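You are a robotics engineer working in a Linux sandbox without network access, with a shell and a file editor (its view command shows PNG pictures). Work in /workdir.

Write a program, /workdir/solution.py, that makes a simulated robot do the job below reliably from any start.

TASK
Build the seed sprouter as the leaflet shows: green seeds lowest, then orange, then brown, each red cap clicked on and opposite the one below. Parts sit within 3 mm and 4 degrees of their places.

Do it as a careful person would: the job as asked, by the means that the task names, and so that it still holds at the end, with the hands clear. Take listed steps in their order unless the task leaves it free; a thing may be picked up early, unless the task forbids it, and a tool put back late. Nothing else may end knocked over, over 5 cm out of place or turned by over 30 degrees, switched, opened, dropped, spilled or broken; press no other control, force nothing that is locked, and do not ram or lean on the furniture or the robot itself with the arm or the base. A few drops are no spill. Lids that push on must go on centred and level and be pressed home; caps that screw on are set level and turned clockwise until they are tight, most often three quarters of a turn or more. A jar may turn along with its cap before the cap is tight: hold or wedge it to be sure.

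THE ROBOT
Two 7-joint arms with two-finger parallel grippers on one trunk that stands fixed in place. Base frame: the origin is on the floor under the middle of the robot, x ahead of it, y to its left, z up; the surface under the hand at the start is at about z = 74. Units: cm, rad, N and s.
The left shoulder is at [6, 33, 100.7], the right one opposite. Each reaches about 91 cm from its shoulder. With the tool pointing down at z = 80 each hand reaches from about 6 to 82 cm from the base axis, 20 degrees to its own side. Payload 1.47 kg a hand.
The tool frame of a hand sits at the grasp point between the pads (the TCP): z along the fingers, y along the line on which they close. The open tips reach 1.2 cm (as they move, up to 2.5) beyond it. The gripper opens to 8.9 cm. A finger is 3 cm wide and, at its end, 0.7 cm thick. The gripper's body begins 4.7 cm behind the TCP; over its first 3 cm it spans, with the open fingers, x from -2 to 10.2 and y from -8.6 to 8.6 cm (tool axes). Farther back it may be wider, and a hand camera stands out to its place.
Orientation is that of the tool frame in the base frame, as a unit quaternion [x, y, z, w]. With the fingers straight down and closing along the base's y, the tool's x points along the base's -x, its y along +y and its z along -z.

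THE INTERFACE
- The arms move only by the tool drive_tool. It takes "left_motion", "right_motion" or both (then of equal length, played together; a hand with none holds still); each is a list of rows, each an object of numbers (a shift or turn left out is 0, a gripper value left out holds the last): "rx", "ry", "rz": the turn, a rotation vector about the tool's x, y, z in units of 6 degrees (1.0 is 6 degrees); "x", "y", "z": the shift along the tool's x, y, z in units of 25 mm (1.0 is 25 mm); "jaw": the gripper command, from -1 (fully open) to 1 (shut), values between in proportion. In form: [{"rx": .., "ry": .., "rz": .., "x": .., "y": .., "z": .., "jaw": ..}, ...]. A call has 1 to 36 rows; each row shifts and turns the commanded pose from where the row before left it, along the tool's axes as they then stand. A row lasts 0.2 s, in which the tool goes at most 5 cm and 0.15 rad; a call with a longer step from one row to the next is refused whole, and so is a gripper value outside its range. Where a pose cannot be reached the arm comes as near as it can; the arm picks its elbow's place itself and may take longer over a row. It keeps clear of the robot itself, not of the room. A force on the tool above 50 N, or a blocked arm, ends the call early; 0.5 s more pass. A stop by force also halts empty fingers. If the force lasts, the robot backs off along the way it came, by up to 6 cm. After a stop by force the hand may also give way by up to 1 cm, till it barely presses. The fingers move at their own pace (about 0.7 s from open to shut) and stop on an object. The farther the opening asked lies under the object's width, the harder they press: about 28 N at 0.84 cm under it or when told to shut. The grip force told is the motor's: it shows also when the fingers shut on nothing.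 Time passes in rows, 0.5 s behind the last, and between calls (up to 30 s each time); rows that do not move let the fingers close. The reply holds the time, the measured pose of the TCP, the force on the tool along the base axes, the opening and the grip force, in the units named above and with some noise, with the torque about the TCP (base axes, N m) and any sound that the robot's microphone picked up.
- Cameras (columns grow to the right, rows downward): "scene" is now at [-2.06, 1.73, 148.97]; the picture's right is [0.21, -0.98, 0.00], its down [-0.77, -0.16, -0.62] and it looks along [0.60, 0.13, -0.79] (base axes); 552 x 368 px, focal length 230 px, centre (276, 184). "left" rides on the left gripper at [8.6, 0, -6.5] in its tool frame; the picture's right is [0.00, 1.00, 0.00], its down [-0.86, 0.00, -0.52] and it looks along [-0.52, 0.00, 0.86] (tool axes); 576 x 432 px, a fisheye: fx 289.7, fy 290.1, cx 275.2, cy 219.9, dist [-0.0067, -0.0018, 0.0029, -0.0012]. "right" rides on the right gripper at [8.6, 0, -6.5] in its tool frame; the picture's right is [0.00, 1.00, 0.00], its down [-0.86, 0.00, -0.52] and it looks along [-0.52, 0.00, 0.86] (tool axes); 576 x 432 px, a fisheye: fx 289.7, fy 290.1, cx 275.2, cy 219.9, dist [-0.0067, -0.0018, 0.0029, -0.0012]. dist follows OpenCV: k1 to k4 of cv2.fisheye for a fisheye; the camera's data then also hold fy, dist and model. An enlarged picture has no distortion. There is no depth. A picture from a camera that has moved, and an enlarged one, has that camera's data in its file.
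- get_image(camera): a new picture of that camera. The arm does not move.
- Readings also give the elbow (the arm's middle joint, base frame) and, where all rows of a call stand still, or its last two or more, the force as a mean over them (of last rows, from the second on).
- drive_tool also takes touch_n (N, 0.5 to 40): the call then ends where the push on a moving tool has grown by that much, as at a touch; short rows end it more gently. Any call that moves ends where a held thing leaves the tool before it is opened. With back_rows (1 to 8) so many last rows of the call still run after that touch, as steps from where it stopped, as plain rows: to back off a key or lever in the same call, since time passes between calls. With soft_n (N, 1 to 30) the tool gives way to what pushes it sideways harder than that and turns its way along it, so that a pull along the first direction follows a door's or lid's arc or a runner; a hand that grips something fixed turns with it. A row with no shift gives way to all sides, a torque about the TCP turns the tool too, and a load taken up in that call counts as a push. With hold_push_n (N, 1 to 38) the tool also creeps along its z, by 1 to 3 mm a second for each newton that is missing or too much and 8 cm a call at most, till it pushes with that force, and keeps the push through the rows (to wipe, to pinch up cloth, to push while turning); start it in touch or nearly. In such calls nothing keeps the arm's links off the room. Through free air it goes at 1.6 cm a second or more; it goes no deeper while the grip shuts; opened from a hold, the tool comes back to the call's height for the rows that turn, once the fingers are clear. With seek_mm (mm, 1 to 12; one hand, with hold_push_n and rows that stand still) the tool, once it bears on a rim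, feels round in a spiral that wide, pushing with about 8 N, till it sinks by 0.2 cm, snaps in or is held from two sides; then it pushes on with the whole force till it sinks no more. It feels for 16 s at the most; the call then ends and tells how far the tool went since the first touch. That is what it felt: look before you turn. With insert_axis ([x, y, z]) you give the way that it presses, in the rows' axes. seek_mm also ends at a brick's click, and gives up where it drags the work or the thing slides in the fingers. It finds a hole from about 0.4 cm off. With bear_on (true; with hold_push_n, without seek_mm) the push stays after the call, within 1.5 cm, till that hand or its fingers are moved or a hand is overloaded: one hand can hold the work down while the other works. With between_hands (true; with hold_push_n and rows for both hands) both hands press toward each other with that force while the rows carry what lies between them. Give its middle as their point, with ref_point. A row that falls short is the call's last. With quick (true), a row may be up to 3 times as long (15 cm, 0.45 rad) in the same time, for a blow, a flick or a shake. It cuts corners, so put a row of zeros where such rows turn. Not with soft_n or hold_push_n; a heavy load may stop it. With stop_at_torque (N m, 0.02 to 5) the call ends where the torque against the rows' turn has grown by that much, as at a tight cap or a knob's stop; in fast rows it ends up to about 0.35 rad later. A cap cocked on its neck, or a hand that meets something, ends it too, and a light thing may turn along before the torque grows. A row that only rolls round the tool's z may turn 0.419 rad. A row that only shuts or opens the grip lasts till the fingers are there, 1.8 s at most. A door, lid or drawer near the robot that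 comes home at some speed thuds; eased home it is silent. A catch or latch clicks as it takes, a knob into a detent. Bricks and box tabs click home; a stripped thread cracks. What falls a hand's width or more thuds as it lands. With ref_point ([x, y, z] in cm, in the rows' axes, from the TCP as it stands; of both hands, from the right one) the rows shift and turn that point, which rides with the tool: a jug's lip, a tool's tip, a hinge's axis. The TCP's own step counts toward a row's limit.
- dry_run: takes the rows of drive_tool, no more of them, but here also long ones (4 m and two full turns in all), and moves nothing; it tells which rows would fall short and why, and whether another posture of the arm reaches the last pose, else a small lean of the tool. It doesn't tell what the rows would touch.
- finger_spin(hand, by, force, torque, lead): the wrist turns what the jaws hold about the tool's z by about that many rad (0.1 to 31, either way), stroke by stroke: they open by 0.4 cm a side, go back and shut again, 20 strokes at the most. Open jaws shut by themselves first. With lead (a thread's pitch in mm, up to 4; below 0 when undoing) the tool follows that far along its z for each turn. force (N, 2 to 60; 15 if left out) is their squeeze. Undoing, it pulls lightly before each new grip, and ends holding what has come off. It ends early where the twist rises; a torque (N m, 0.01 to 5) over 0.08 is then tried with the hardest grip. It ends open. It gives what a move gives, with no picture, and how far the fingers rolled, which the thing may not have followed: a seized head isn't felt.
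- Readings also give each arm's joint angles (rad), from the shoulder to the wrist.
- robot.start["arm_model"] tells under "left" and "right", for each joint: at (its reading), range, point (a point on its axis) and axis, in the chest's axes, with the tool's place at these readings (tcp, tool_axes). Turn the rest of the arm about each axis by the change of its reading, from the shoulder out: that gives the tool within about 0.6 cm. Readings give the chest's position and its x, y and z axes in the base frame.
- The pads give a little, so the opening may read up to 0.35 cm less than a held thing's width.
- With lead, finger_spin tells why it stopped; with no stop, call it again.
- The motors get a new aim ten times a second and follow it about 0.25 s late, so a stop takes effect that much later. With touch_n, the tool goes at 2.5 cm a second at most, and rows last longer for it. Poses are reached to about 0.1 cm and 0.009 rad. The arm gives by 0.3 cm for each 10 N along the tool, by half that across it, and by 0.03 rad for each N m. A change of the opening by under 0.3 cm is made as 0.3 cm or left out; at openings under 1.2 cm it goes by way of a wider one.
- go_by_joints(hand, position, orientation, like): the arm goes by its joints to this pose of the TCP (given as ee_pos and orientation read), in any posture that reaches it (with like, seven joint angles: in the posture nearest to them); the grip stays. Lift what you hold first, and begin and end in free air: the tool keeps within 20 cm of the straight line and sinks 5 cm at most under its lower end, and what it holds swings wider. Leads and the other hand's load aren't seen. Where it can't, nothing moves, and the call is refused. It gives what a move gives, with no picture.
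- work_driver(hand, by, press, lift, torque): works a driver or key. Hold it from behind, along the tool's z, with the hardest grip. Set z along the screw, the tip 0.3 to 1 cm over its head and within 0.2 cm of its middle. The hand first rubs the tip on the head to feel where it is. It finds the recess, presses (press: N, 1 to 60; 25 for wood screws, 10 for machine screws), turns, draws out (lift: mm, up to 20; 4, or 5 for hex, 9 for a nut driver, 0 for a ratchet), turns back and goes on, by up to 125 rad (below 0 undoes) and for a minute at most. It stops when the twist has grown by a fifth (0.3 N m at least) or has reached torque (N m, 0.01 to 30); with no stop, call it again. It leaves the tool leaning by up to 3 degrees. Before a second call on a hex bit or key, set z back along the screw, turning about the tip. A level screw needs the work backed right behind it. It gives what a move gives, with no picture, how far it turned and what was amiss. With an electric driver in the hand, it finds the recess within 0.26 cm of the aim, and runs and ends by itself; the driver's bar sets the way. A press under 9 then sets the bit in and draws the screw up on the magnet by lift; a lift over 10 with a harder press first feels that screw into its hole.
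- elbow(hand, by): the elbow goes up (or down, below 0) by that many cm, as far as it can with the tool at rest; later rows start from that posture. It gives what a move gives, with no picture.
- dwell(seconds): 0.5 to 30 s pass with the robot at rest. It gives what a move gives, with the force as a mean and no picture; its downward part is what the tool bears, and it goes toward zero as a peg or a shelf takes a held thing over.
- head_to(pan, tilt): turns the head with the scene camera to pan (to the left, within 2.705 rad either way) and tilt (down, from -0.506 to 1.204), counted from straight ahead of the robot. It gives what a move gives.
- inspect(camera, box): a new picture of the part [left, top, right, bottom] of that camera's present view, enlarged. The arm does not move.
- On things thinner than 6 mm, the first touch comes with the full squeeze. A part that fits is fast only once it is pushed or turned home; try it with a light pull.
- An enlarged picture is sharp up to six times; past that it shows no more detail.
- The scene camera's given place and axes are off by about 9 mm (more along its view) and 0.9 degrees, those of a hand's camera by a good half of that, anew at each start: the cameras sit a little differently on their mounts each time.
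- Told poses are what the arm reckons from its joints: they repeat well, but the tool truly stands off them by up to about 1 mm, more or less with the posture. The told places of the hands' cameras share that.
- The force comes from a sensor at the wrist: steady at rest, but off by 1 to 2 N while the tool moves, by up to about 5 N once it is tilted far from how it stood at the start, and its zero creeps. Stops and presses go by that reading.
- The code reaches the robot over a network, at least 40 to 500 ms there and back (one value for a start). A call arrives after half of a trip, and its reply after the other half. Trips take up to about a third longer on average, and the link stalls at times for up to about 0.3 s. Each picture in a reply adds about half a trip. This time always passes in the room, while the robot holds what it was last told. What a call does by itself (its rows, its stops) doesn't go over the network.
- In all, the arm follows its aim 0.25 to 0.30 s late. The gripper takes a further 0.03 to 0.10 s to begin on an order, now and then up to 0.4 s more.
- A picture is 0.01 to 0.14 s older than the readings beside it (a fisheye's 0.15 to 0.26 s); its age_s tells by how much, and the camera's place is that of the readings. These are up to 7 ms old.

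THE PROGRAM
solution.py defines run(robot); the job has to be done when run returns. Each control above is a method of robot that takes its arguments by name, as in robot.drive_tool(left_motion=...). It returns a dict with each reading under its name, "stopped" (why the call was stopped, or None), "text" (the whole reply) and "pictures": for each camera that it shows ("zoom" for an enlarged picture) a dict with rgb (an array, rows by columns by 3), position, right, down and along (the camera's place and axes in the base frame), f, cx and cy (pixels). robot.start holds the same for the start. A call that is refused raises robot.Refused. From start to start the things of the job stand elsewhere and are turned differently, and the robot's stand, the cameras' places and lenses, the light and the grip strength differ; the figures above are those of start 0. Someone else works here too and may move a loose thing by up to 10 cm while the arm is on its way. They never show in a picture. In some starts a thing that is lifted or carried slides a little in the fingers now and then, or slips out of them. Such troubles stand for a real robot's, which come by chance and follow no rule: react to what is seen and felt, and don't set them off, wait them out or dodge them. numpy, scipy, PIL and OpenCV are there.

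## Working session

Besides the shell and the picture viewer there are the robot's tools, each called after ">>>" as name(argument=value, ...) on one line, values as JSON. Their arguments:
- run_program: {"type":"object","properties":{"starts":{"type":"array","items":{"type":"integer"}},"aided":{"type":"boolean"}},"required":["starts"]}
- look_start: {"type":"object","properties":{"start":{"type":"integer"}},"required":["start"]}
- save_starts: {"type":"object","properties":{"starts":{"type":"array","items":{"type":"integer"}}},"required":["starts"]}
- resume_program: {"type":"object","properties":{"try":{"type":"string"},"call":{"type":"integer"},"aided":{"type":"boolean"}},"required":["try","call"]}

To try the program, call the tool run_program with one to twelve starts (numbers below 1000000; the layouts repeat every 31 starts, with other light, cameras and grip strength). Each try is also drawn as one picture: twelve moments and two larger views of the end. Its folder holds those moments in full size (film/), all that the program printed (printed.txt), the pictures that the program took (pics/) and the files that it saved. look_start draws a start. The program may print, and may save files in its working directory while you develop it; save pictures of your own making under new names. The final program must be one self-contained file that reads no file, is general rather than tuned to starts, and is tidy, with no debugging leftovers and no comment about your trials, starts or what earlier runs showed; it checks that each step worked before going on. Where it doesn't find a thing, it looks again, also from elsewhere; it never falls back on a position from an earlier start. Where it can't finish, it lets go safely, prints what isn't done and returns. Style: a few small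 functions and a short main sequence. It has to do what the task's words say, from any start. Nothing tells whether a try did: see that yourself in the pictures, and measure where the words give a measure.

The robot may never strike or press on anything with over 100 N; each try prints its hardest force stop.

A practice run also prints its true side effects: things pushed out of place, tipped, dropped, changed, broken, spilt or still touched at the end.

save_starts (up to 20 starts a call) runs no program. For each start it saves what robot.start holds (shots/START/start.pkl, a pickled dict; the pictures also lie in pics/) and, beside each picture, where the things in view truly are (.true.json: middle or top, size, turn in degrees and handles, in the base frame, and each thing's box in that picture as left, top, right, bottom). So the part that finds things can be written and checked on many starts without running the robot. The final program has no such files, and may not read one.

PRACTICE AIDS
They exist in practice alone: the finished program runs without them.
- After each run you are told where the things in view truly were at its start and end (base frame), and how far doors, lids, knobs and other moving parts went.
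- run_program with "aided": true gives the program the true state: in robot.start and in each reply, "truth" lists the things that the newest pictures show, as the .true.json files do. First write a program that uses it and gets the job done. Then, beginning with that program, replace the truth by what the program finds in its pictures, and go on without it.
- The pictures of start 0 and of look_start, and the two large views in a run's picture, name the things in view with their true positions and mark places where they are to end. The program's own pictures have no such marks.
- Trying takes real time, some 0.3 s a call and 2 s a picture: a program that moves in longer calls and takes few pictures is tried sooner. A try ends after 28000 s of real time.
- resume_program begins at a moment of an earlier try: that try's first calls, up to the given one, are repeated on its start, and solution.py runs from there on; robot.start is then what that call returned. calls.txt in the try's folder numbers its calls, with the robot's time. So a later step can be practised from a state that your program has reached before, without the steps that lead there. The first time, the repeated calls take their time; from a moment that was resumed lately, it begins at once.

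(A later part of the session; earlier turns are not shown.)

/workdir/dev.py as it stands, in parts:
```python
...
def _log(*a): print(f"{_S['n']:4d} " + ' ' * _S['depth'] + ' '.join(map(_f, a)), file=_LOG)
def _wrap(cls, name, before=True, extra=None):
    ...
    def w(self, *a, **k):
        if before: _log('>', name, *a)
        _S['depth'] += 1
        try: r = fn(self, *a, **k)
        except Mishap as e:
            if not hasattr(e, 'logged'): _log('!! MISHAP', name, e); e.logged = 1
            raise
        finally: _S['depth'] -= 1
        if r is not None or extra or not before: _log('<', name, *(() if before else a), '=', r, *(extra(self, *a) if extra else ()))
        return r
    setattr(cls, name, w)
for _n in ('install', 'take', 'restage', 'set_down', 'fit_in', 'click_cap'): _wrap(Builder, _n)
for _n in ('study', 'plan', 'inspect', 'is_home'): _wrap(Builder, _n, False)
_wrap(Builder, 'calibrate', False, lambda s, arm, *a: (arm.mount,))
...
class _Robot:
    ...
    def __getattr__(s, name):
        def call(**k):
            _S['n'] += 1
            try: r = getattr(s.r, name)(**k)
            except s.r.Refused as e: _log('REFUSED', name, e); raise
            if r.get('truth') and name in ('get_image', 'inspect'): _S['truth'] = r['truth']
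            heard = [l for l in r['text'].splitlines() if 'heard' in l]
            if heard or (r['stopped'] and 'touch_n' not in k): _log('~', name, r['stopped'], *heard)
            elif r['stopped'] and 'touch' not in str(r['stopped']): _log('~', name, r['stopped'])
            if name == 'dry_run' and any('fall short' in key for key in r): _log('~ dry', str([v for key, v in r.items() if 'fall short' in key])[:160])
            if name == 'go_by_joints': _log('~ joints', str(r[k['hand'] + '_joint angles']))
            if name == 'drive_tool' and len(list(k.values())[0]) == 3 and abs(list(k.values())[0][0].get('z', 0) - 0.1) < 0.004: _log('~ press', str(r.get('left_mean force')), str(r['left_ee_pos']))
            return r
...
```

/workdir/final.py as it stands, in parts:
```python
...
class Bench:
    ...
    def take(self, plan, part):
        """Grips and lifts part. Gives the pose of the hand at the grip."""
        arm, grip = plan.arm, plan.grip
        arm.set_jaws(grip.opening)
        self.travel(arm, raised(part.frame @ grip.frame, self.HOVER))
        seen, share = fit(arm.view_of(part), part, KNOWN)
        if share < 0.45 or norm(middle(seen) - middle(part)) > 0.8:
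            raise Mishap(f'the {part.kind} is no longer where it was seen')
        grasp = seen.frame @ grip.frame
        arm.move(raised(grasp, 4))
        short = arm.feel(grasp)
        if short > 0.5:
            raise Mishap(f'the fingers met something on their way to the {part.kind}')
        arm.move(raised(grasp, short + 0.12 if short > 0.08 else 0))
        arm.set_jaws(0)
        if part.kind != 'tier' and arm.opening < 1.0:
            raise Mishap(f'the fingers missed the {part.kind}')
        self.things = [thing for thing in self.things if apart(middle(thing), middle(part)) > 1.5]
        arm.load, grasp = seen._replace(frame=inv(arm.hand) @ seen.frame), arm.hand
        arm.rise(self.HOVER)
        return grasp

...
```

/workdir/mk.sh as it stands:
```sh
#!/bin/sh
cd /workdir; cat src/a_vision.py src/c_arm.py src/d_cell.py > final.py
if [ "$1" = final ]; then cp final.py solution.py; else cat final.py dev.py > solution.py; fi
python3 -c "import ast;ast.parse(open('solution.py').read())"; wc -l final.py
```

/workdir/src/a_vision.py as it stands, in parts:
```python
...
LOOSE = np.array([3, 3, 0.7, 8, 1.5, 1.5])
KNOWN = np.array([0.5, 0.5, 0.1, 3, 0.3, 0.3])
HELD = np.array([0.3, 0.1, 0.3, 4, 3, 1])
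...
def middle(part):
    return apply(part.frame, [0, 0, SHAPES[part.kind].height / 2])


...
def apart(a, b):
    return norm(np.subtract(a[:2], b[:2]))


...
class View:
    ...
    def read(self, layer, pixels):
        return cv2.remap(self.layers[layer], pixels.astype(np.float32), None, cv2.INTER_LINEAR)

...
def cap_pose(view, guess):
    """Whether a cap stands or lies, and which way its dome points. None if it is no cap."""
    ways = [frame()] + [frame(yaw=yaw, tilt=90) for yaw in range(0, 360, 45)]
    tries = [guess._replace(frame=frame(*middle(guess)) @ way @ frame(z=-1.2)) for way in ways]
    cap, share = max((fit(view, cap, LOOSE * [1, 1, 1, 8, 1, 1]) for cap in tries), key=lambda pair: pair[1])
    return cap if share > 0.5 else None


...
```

View /workdir/a.png

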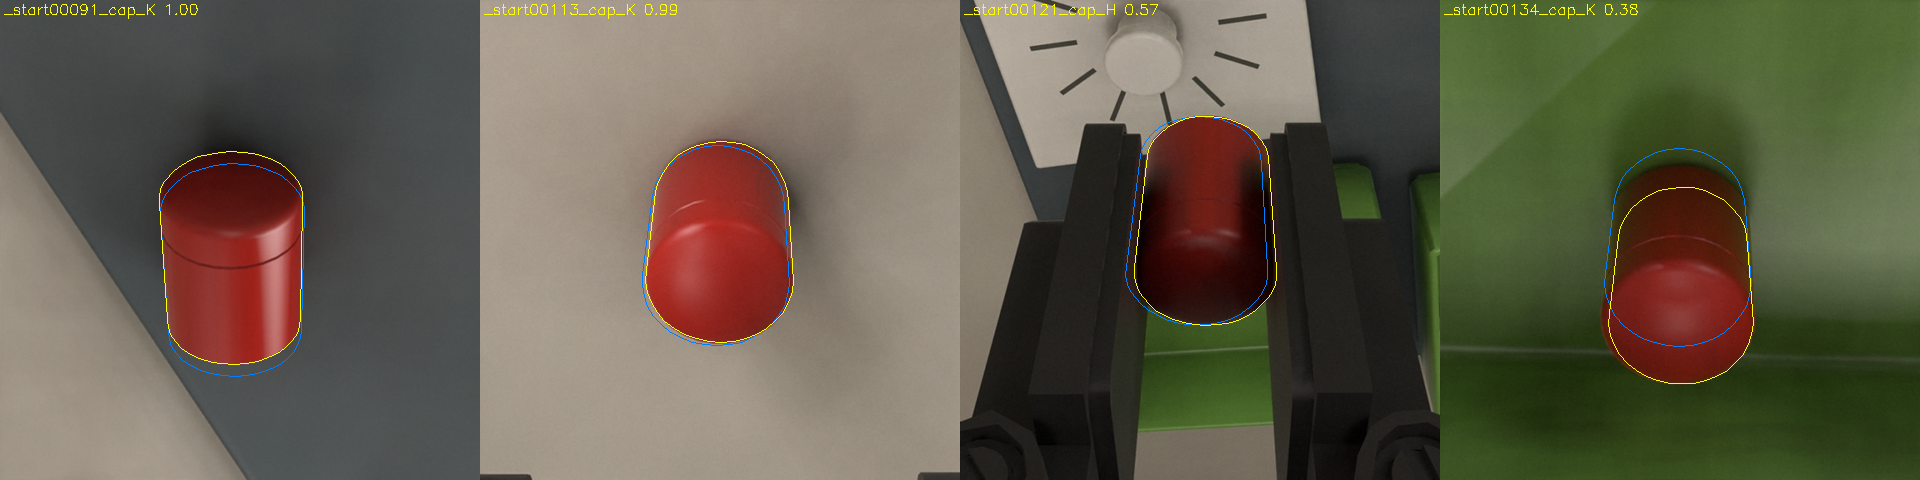

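```bash
cd /workdir && python3 - <<'E'
s=open('src/d_cell.py').read()
s=s.replace("if share < 0.45 or norm(middle(seen) - middle(part)) > 0.8:","if share < 0.45 or apart(middle(seen), middle(part)) > 0.8:")
open('src/d_cell.py','w').write(s)
s=open('src/a_vision.py').read()
s=s.replace("KNOWN = np.array([0.5, 0.5, 0.1, 3, 0.3, 0.3])","KNOWN = np.array([0.3, 0.3, 0.3, 3, 0.3, 0.3])")
s=s.replace("return cap if share > 0.5 else None","return cap if share > 0.6 else None")
open('src/a_vision.py','w').write(s)
s=open('dev.py').read()
s=s.replace("'touch' not in str(r['stopped'])","'as much as was asked' not in str(r['stopped'])").replace("_log('~', name, r['stopped'], *heard)","_log('~', name, str(r['stopped']).split('; the commanded')[0], *heard)")
s=s.replace("for _n in ('install', 'take', 'restage', 'set_down', 'fit_in', 'click_cap'): _wrap(Builder, _n)","for _n in ('install', 'click_cap'): _wrap(Builder, _n)")
s=s.replace("for _n in ('study', 'plan', 'inspect', 'is_home'): _wrap(Builder, _n, False)","""for _n in ('study', 'plan', 'inspect', 'take', 'restage', 'fit_in', 'set_down'): _wrap(Builder, _n, None)""")
s=s.replace("if r is not None or extra or not before: _log('<', name, *(() if before else a), '=', r,","if name not in ('take', 'fit_in', 'set_down') and (r is not None or extra or not before): _log('<', name, *(a if before is False else ()), '=', r,")
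open('dev.py','w').write(s)
E
./mk.sh
```

```text
918 final.py
```

>>> run_program(starts=[0], aided=true)

```text
start 0: the program ran to its end; ended at 1059 s after 536 calls; force stops 0; side effects: none; picture: runs/011_start0/film.png
truly, at the start (base frame, cm): drip bowl middle [64.2, 18.5, 76.2], turned -92.0 degrees; sprouting tier middle [50.3, 51.8, 77.1], turned -83.0 degrees; bean seed grid middle [46.8, 1.7, 76.1], turned 28.0 degrees; sprouting tier middle [49.0, 35.1, 77.1], turned 124.0 degrees; lentil seed grid middle [66.2, -0.4, 76.1], turned 163.0 degrees; sprouting tier middle [64.4, 52.0, 77.1], turned 3.0 degrees; radish seed grid middle [74.4, -14.8, 76.1], turned 87.0 degrees; sprouter lid middle [67.5, 38.4, 76.4], turned -83.0 degrees; siphon cap middle [48.2, -10.8, 75.7], turned 66.0 degrees; siphon cap middle [41.0, -16.6, 74.9], turned -98.0 degrees; siphon cap middle [60.9, -10.1, 75.7], turned 48.0 degrees; seed board middle [61.0, -6.5, 74.4], turned -90.0 degrees; tier board middle [58.9, 45.1, 74.4], turned -83.0 degrees
truly, at the end (base frame, cm): drip bowl middle [64.3, 18.7, 76.2], turned -92.0 degrees; sprouting tier middle [64.3, 18.8, 84.2], turned -91.0 degrees; sprouting tier middle [64.3, 18.8, 80.2], turned 88.0 degrees; sprouting tier middle [64.2, 18.9, 88.2], turned 88.0 degrees; sprouter lid middle [64.2, 18.9, 91.5], turned -91.0 degrees; siphon cap middle [64.3, 22.3, 87.8], turned -108.0 degrees; tier board middle [58.9, 45.1, 74.4], turned -83.0 degrees
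truly, parts that move: light switch rocker turns from -7 (shut) to 7 (open) degrees: -7 at the start, -7 to -7 on the way, -7 at the end
calls 536 cpu 107
```

```bash
cd /workdir && grep -v -e 'scan' -e 'plan' -e study runs/011_start0/log.txt | cut -c1-170 | sed -n '8,140p'
```

```text
  71   fit KNOWN bowl(64.13 18.58 76.24 | 87.9 -0.0 -0.0) err[-0.07  0.08  0.04] -0.1 tt0 share 1.00 step [-0.02 -0.02  0.    0.   -0.02  0.01]
  74   < feel [ 63.8  12.7  82.4 177.9   0.9  -0. ] 0.14 = 0.52 off [0.01 0.  ] F [0.3 0.1 0.9]
  79  < inspect = tier(64.16 18.58 80.19 | 88.1 -0.2 -0.1) err[-0.04  0.08 -0.01] 0.1 tt0
  79 > install cap None
  91    fit KNOWN cap(48.39 -10.64 75.82 | 66.7 89.4 0.0) err[0.19 0.16 0.12] 0.7 tt90 share 1.00 step [ 0.01  0.07 -0.12  0.09  0.   -0.  ]
  93    < feel [  48.8   -9.7   77.8 -113.3  -12.    -0. ] = -0.15 off [0.03 0.04] F [ 0.   0.  -0.1]
  97    ~ drive_tool stopped in row 14 (right hand): the held thing left the tool
  97    !! MISHAP set_down the right arm was stopped: stopped in row 14 (right hand): the held thing left the tool; the commanded pose is now the measured one
 100    < feel [  48.8   -9.7   76.3 -113.3  -12.     0.1] 0.12 2.50 = 1.23 off [-0.04 -0.12] F [-0.1  0.   0.3]
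 106  < inspect = None
 118    fit KNOWN cap(41.13 -16.56 74.90 | -6.2 89.1 0.0) err[0.13 0.04 0.  ] 1.8 tt89 share 1.00 step [-0.03 -0.01  0.07  0.05  0.01  0.01]
 120    < feel [ 42.1 -16.7  76.8 173.8 -12.   -0. ] = -0.04 off [ 0.02 -0.01] F [-0.2  0.  -0.1]
 126    < feel [  35.7   16.6   75.5 -105.    68.    -0. ] 0.12 2.50 = 1.26 off [-0.06 -0.04] F [-0.3  0.2  0.7]
 128  < restage = True
 131   ~ joints [0.187, -0.717, -0.436, 2.379, -0.284, 1.44, -1.155]
 133  < inspect = None
 144    fit KNOWN cap(28.95 18.77 74.91 | -9.9 88.9 0.0) err[-0.05 -0.03  0.01] 3.1 tt89 share 1.00 step [ 0.   -0.15  0.02  0.06  0.02  0.  ]
 146    < feel [ 29.9  18.6  76.8 170.1 -12.    0. ] = 0.04 off [0.   0.01] F [ 0.  -0.2  0.1]
 152    < feel [36.1  2.6 75.5 75.  68.   0. ] 0.12 2.50 = 1.00 off [0.   0.14] F [ 1.  -0.3  0. ]
 154  < restage = True
 157  < inspect = None
 165   fit KNOWN cap(35.97 18.05 75.25 | 148.3 0.1 0.0) err[-0.03  0.05  0.05] -40.7 tt0 share 0.99 step [-0.04 -0.11 -0.33  0.27 -0.04 -0.03]
 167   < feel [ 36.   18.1  77.3 120.7   0.   -0. ] = 0.11 off [-0.01 -0.02] F [-0.1 -0.2  0.5]
 173   fit HELD cap(64.55 29.98 93.37 | -150.6 0.4 0.0) err[-0.15 -0.02  0.07] -35.6 tt1 share 0.69 step [-0.11  0.17  0.02  1.6   0.44 -0.62]
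 173   fit KNOWN tier(64.12 18.59 80.14 | 88.1 0.0 0.0) err[-0.08  0.09 -0.06] 0.1 tt0 share 1.00 step [-0.12 -0.03 -0.01 -0.01  0.   -0.  ]
 176   < feel [64.4 22.1 81.6 86.8 -0.1  0.3] 0.14 = 0.61 off [ 0.03 -0.01] F [-0.2  0.   0.7]
 182  < inspect = cap(64.32 22.21 79.77 | -93.0 4.9 0.0) err[-0.08  0.21 -0.23] 22.0 tt0
 182  > click_cap
 186   < feel [64.3 22.1 83.2 88.   0.   0. ] 0.14 = 0.44 off [0.11 0.04] F [ 0.2 -0.2  0.1]
 187   ~ press [-0.82, 0.25, 4.02] [64.47, 22.09, 83.61]
 188   ~ press [-2.13, 0.54, 7.21] [64.48, 22.09, 83.6]
 189   ~ press [-1.52, -0.11, 9.57] [64.47, 22.1, 83.59]
 190   ~ press [-3.57, 0.09, 13.97] [64.49, 22.1, 83.58]
 191   ~ press [-3.34, 0.39, 16.63] [64.5, 22.1, 83.57]
 192   ~ drive_tool None heard: snap
 192   ~ press [-2.78, -0.08, 18.9] [64.46, 22.1, 83.5]
 197  < inspect = cap(64.30 22.14 79.82 | -92.5 4.5 0.0) err[-0.1   0.14  0.02] 22.5 tt0
 197 > install grid green
 204   fit KNOWN grid:green(46.76 1.73 76.14 | 27.6 -0.1 0.2) err[-0.04  0.03  0.04] -0.4 tt0 share 1.00 step [-0.07 -0.04  0.02 -0.11  0.07 -0.02]
 206   < feel [  46.8    1.7   78.1 -152.4    0.1   -0.2] = 0.02 off [0.06 0.08] F [ 0.  -0.1  0.1]
 211   fit HELD grid:green(63.73 7.25 93.72 | 87.7 -0.2 -0.4) err[0.03 0.15 0.02] -0.3 tt1 share 0.93 step [-0.18 -0.02  0.02 -0.12  0.06 -0.11]
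 211   fit KNOWN tier(64.23 18.70 80.18 | 87.9 -0.0 0.0) err[-0.07  0.1  -0.02] -0.1 tt0 share 1.00 step [-0.02  0.04  0.04  0.    0.01  0.03]
 214   < feel [ 64.3  18.5  81.5 -91.9  -0.4  -0.3] 0.14 = 0.43 off [-0.   -0.06] F [-0.2  0.4  0.8]
 219  < inspect = grid:green(64.22 18.60 79.91 | 87.8 -0.0 -0.1) err[0.02 0.1  0.01] -0.2 tt0
 219 > install tier None
 226   fit KNOWN tier(50.24 51.84 77.11 | -82.9 0.0 0.1) err[-0.06  0.04  0.01] 0.1 tt0 share 0.71 step [-0.07 -0.1   0.01 -0.06 -0.16  0.05]
 228   < feel [  49.5   57.7   79.8 -172.9    0.1   -0. ] = -0.08 off [0.04 0.01] F [ 0.  -0.1 -0.3]
 233   fit HELD tier(52.53 13.29 93.26 | -92.0 -0.3 -0.2) err[-0.07 -0.01  0.06] 0.0 tt1 share 0.79 step [ 0.02 -0.02  0.06 -0.02  0.12 -0.08]
 233   fit KNOWN tier(64.27 18.65 80.21 | 87.9 -0.0 -0.0) err[-0.03  0.05  0.01] -0.1 tt0 share 1.00 step [ 0.04 -0.03  0.03 -0.05 -0.01  0.  ]
 236   < feel [ 64.5  24.5  86.4 177.8  -0.    0.1] 0.14 = 0.90 off [-0.02 -0.02] F [-1.  -0.3 -0.4]
 239   fit HELD tier(52.50 13.33 93.09 | -92.4 0.2 -0.2) err[-0.1   0.03  0.09] -0.4 tt0 share 0.69 step [-0.03  0.    0.03  0.01 -0.12 -0.14]
 239   fit KNOWN tier(64.28 18.65 80.20 | 88.0 -0.0 -0.0) err[-0.02  0.05  0.  ] -0.0 tt0 share 1.00 step [ 0.01  0.   -0.    0.06 -0.    0.01]
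 242   < feel [ 64.4  24.5  86.4 177.8   0.1   0.3] 0.14 = 0.85 off [0. 0.] F [-0.5  0.  -1.1]
 245   fit HELD tier(52.55 13.23 93.14 | -92.4 0.5 -0.3) err[-0.05  0.03  0.14] -0.4 tt0 share 0.91 step [ 0.01 -0.    0.01 -0.08 -0.03 -0.26]
 245   fit KNOWN tier(64.31 18.67 80.20 | 87.9 -0.0 -0.0) err[ 0.01  0.07 -0.  ] -0.1 tt0 share 1.00 step [ 0.03  0.01 -0.01 -0.1  -0.    0.02]
 248   < feel [ 64.3  24.5  86.3 177.8   0.1   0.5] 0.14 = 0.51 off [-0.02  0.03] F [-0.2 -0.1  0.3]
 253  < inspect = tier(64.22 18.78 84.19 | -92.0 0.1 0.0) err[ 0.02  0.08 -0.01] -0.0 tt0
 253 > install cap None
 261   fit KNOWN cap(35.56 1.15 75.28 | 62.7 0.0 0.0) err[-0.14  0.05  0.08] -38.3 tt0 share 1.00 step [-0.05 -0.03 -0.3   0.5   0.02 -0.03]
 263   < feel [35.6  1.2 77.3 60.3  0.  -0. ] = -0.05 off [0.04 0.05] F [-0.1 -0.5  0. ]
 265   !! MISHAP take the fingers missed the cap
 270  < inspect = None
 279   ~ dry ['row 3, 4, 5 (row 3: the arm would meet the other arm; short by 0.6 cm and 0.017 rad; another posture of the arm reaches the last pose)']
 280   ~ dry ['row 3, 4, 5 (row 3: the arm would meet the other arm; short by 0.7 cm and 0.017 rad; another posture of the arm reaches the last pose)']
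 281   ~ dry ['row 3, 4, 5 (row 3: the arm would meet the other arm; short by 0.6 cm and 0.0 rad; another posture of the arm reaches the last pose)']
 282   ~ dry ['row 3, 4, 5 (row 3: the arm would meet the other arm; short by 0.6 cm and 0.0 rad; another posture of the arm reaches the last pose)']
 283   ~ dry ['row 3, 4, 5 (row 3: the arm would meet the other arm; short by 0.6 cm and 0.0 rad; another posture of the arm reaches the last pose)']
 284   ~ dry ['row 3, 4, 5 (row 3: the arm would meet the other arm; short by 0.6 cm and 0.0 rad; another posture of the arm reaches the last pose)']
 285   ~ dry ['row 3, 4, 5 (row 3: the arm would meet the other arm; short by 0.7 cm and 0.017 rad; another posture of the arm reaches the last pose)']
 286   ~ dry ['row 3, 4, 5 (row 3: the arm would meet the other arm; short by 0.6 cm and 0.017 rad; another posture of the arm reaches the last pose)']
 287   ~ dry ['row 3, 4, 5 (row 3: the arm would meet the other arm; short by 0.7 cm and 0.017 rad; another posture of the arm reaches the last pose)']
 288   ~ dry ['row 3, 4, 5 (row 3: the arm would meet the other arm; short by 0.7 cm and 0.017 rad; another posture of the arm reaches the last pose)']
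 289   ~ dry ['row 3, 4, 5 (row 3: the arm would meet the other arm; short by 0.6 cm and 0.0 rad; another posture of the arm reaches the last pose)']
 290   ~ dry ['row 3, 4, 5 (row 3: the arm would meet the other arm; short by 0.6 cm and 0.0 rad; another posture of the arm reaches the last pose)']
 297    fit KNOWN cap(38.59 -5.81 75.25 | 160.9 0.0 0.0) err[0.19 0.09 0.05] 9.9 tt0 share 0.99 step [-0.05 -0.01 -0.33  0.1  -0.03 -0.02]
 299    < feel [ 38.6  -5.8  77.2 178.9   0.    0. ] = 0.03 off [-0.01 -0.04] F [-0.1  0.6 -0.2]
 305    < feel [ 36.3   5.8  76.1 178.8   0.   -0. ] 0.12 2.50 = 1.09 off [ 0.01 -0.  ] F [0.  0.2 0.2]
 307  < restage = True
 311  < inspect = None
 319   fit KNOWN cap(36.12 5.81 75.25 | 104.4 0.0 0.0) err[-0.08  0.01  0.05] 43.4 tt0 share 0.99 step [-0.03 -0.08 -0.33  0.26 -0.01 -0.04]
 321   < feel [36.1  5.8 77.3 90.2  0.  -0. ] = -0.00 off [0.06 0.04] F [0.2 0.2 0.1]
 327   fit HELD cap(64.53 30.26 97.54 | 33.6 0.4 0.0) err[-0.17  0.06  0.14] -24.4 tt0 share 0.62 step [-0.11  0.08  0.07 -0.69  0.28 -0.08]
 327   fit KNOWN tier(64.18 18.76 84.16 | -92.0 -0.0 0.0) err[-0.02  0.06 -0.04] -0.0 tt0 share 1.00 step [-0.06 -0.02 -0.01 -0.02 -0.   -0.01]
 330   < feel [64.2 15.5 85.4 88.9 -0.2 -0.4] 0.14 = 0.62 off [0.04 0.05] F [-0.2 -0.7  0.6]
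 336  < inspect = cap(64.12 15.46 83.83 | 92.7 4.3 0.0) err[-0.08 -0.04 -0.17] 32.7 tt0
 336  > click_cap
 340   < feel [64.2 15.5 87.2 88.2  0.   0. ] 0.14 = 0.44 off [ 0.09 -0.03] F [-0.1  0.2  0.3]
 341   ~ press [-0.92, 0.43, 3.95] [64.25, 15.48, 87.61]
 342   ~ press [-0.62, -0.05, 6.59] [64.24, 15.49, 87.6]
 343   ~ press [-1.77, 0.25, 9.35] [64.25, 15.48, 87.6]
 344   ~ press [-2.13, 0.77, 13.09] [64.25, 15.48, 87.59]
 345   ~ press [-3.43, 1.26, 15.95] [64.26, 15.47, 87.58]
 346   ~ press [-3.32, 1.02, 19.16] [64.26, 15.47, 87.57]
 347   ~ press [-2.48, 0.35, 21.31] [64.25, 15.48, 87.57]
 348   ~ press [-1.51, 0.49, 23.41] [64.24, 15.47, 87.58]
 349   ~ drive_tool None heard: snap
 349   ~ press [-1.64, 0.94, 26.42] [64.2, 15.47, 87.48]
 354  < inspect = cap(64.07 15.44 83.82 | 90.2 4.5 0.0) err[-0.03  0.04  0.02] 31.2 tt0
 354 > install grid orange
 361   fit KNOWN grid:orange(66.18 -0.33 76.16 | 163.1 0.0 -0.1) err[-0.02  0.07  0.06] 0.1 tt0 share 0.99 step [-0.04 -0.01  0.   -0.09  0.04 -0.01]
 363   < feel [ 66.2  -0.3  78.2 163.1   0.   -0.1] = 0.02 off [-0.   -0.02] F [-0.1  0.1  0.2]
 368   fit HELD grid:orange(63.88 7.59 97.58 | -91.4 -0.3 -0.1) err[-0.02  0.19 -0.02] -0.4 tt0 share 0.93 step [-0.25  0.01 -0.05 -0.07  0.04 -0.24]
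 368   fit KNOWN tier(64.22 18.92 84.14 | -91.8 -0.0 -0.0) err[ 0.02  0.12 -0.06] 0.2 tt0 share 1.00 step [-0.03  0.01  0.   -0.03  0.01 -0.  ]
 371   < feel [ 64.2  18.7  85.5 -91.9   0.    0.2] 0.14 = 0.44 off [ 0.1  -0.04] F [0.4 0.1 1.1]
 376  < inspect = grid:orange(64.27 18.79 83.87 | -1.4 -0.2 -0.0) err[-0.03  0.09 -0.03] -0.4 tt0
 376 > install tier None
 383   fit KNOWN tier(64.29 51.99 77.08 | 2.8 -0.2 -0.0) err[-0.11 -0.01 -0.02] -0.2 tt0 share 0.71 step [-0.06 -0.07 -0.03  0.13  0.06  0.01]
 385   < feel [  64.    57.9   79.8 -177.2    0.2    0. ] = -0.03 off [-0.05 -0.02] F [ 0.3 -0.2  0.4]
 390   fit HELD tier(69.86 7.16 96.45 | 88.3 0.9 1.0) err[-0.04  0.06  0.15] -0.7 tt1 share 0.73 step [-0.19 -0.   -0.27 -0.39 -0.44 -0.55]
 390   fit KNOWN tier(64.22 18.86 84.15 | -91.7 0.0 -0.0) err[-0.08  0.06 -0.05] 0.3 tt0 share 1.00 step [-0.02  0.   -0.01 -0.05 -0.    0.01]
 393   < feel [ 58.3  18.9  90.7 -91.5   0.8   0.8] 0.14 = 0.58 off [ 0.04 -0.05] F [0.3 0.  0.3]
 398  < inspect = tier(64.19 18.88 88.21 | 88.8 -0.3 -0.1) err[-0.01  0.08  0.01] -0.2 tt0
 398 > install cap None
 410    fit KNOWN cap(60.81 -9.70 75.78 | 48.2 89.0 0.0) err[0.21 0.1  0.08] -1.8 tt89 share 1.00 step [ 0.06  0.07 -0.13  0.04  0.    0.  ]
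 412    < feel [  61.5   -9.    77.7 -131.8  -12.    -0. ] = -0.04 off [ 0.06 -0.07] F [ 0.3  0.1 -0.6]
 418    < feel [ 36.7   4.1  75.5 -75.   68.    0. ] 0.12 2.50 = 1.40 off [ 0.08 -0.11] F [0.2 0.1 0. ]
 420  < restage = True
 424  < inspect = None
 432   fit KNOWN cap(36.30 5.46 75.27 | 88.9 0.0 0.0) err[-0.1   0.06  0.07] 9.9 tt0 share 0.99 step [-0.04 -0.08 -0.3   0.23 -0.   -0.03]
 434   < feel [36.3  5.5 77.3 89.4  0.   0. ] = -0.05 off [ 0.04 -0.01] F [0.1 0.2 0.3]
 440   fit HELD cap(64.42 30.47 101.41 | 85.1 2.0 0.0) err[-0.08  0.07  0.01] 8.1 tt1 share 0.64 step [ 0.02  0.19 -0.    0.82  1.34 -0.01]
 440   fit KNOWN tier(64.15 18.87 88.16 | 88.8 -0.0 -0.0) err[-0.05  0.07 -0.04] -0.2 tt0 share 1.00 step [-0.04 -0.04 -0.04  0.03 -0.01  0.  ]
 443   < feel [64.4 22.1 89.5 88.2 -1.8 -0. ] 0.14 = 0.56 off [0.01 0.03] F [ 0.1 -0.1  1. ]
 449  < inspect = cap(64.28 22.43 87.82 | -92.4 4.7 0.0) err[-0.02  0.23 -0.18] 15.6 tt0
 449  > click_cap
 453   < feel [64.3 22.3 91.2 88.6  0.   0. ] 0.14 = 0.43 off [0.02 0.02] F [0.1 0.1 0.8]
 454   ~ press [-0.68, 0.22, 3.28] [64.39, 22.33, 91.63]
 455   ~ press [-1.46, 0.62, 7.13] [64.39, 22.32, 91.62]
 456   ~ press [-2.18, -0.18, 9.88] [64.4, 22.33, 91.61]
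 457   ~ press [-1.97, 0.24, 13.71] [64.4, 22.34, 91.6]
 458   ~ press [-1.11, 0.38, 15.94] [64.38, 22.33, 91.59]
 459   ~ press [-2.12, 0.56, 18.73] [64.42, 22.36, 91.55]
 460   ~ drive_tool None heard: snap
```

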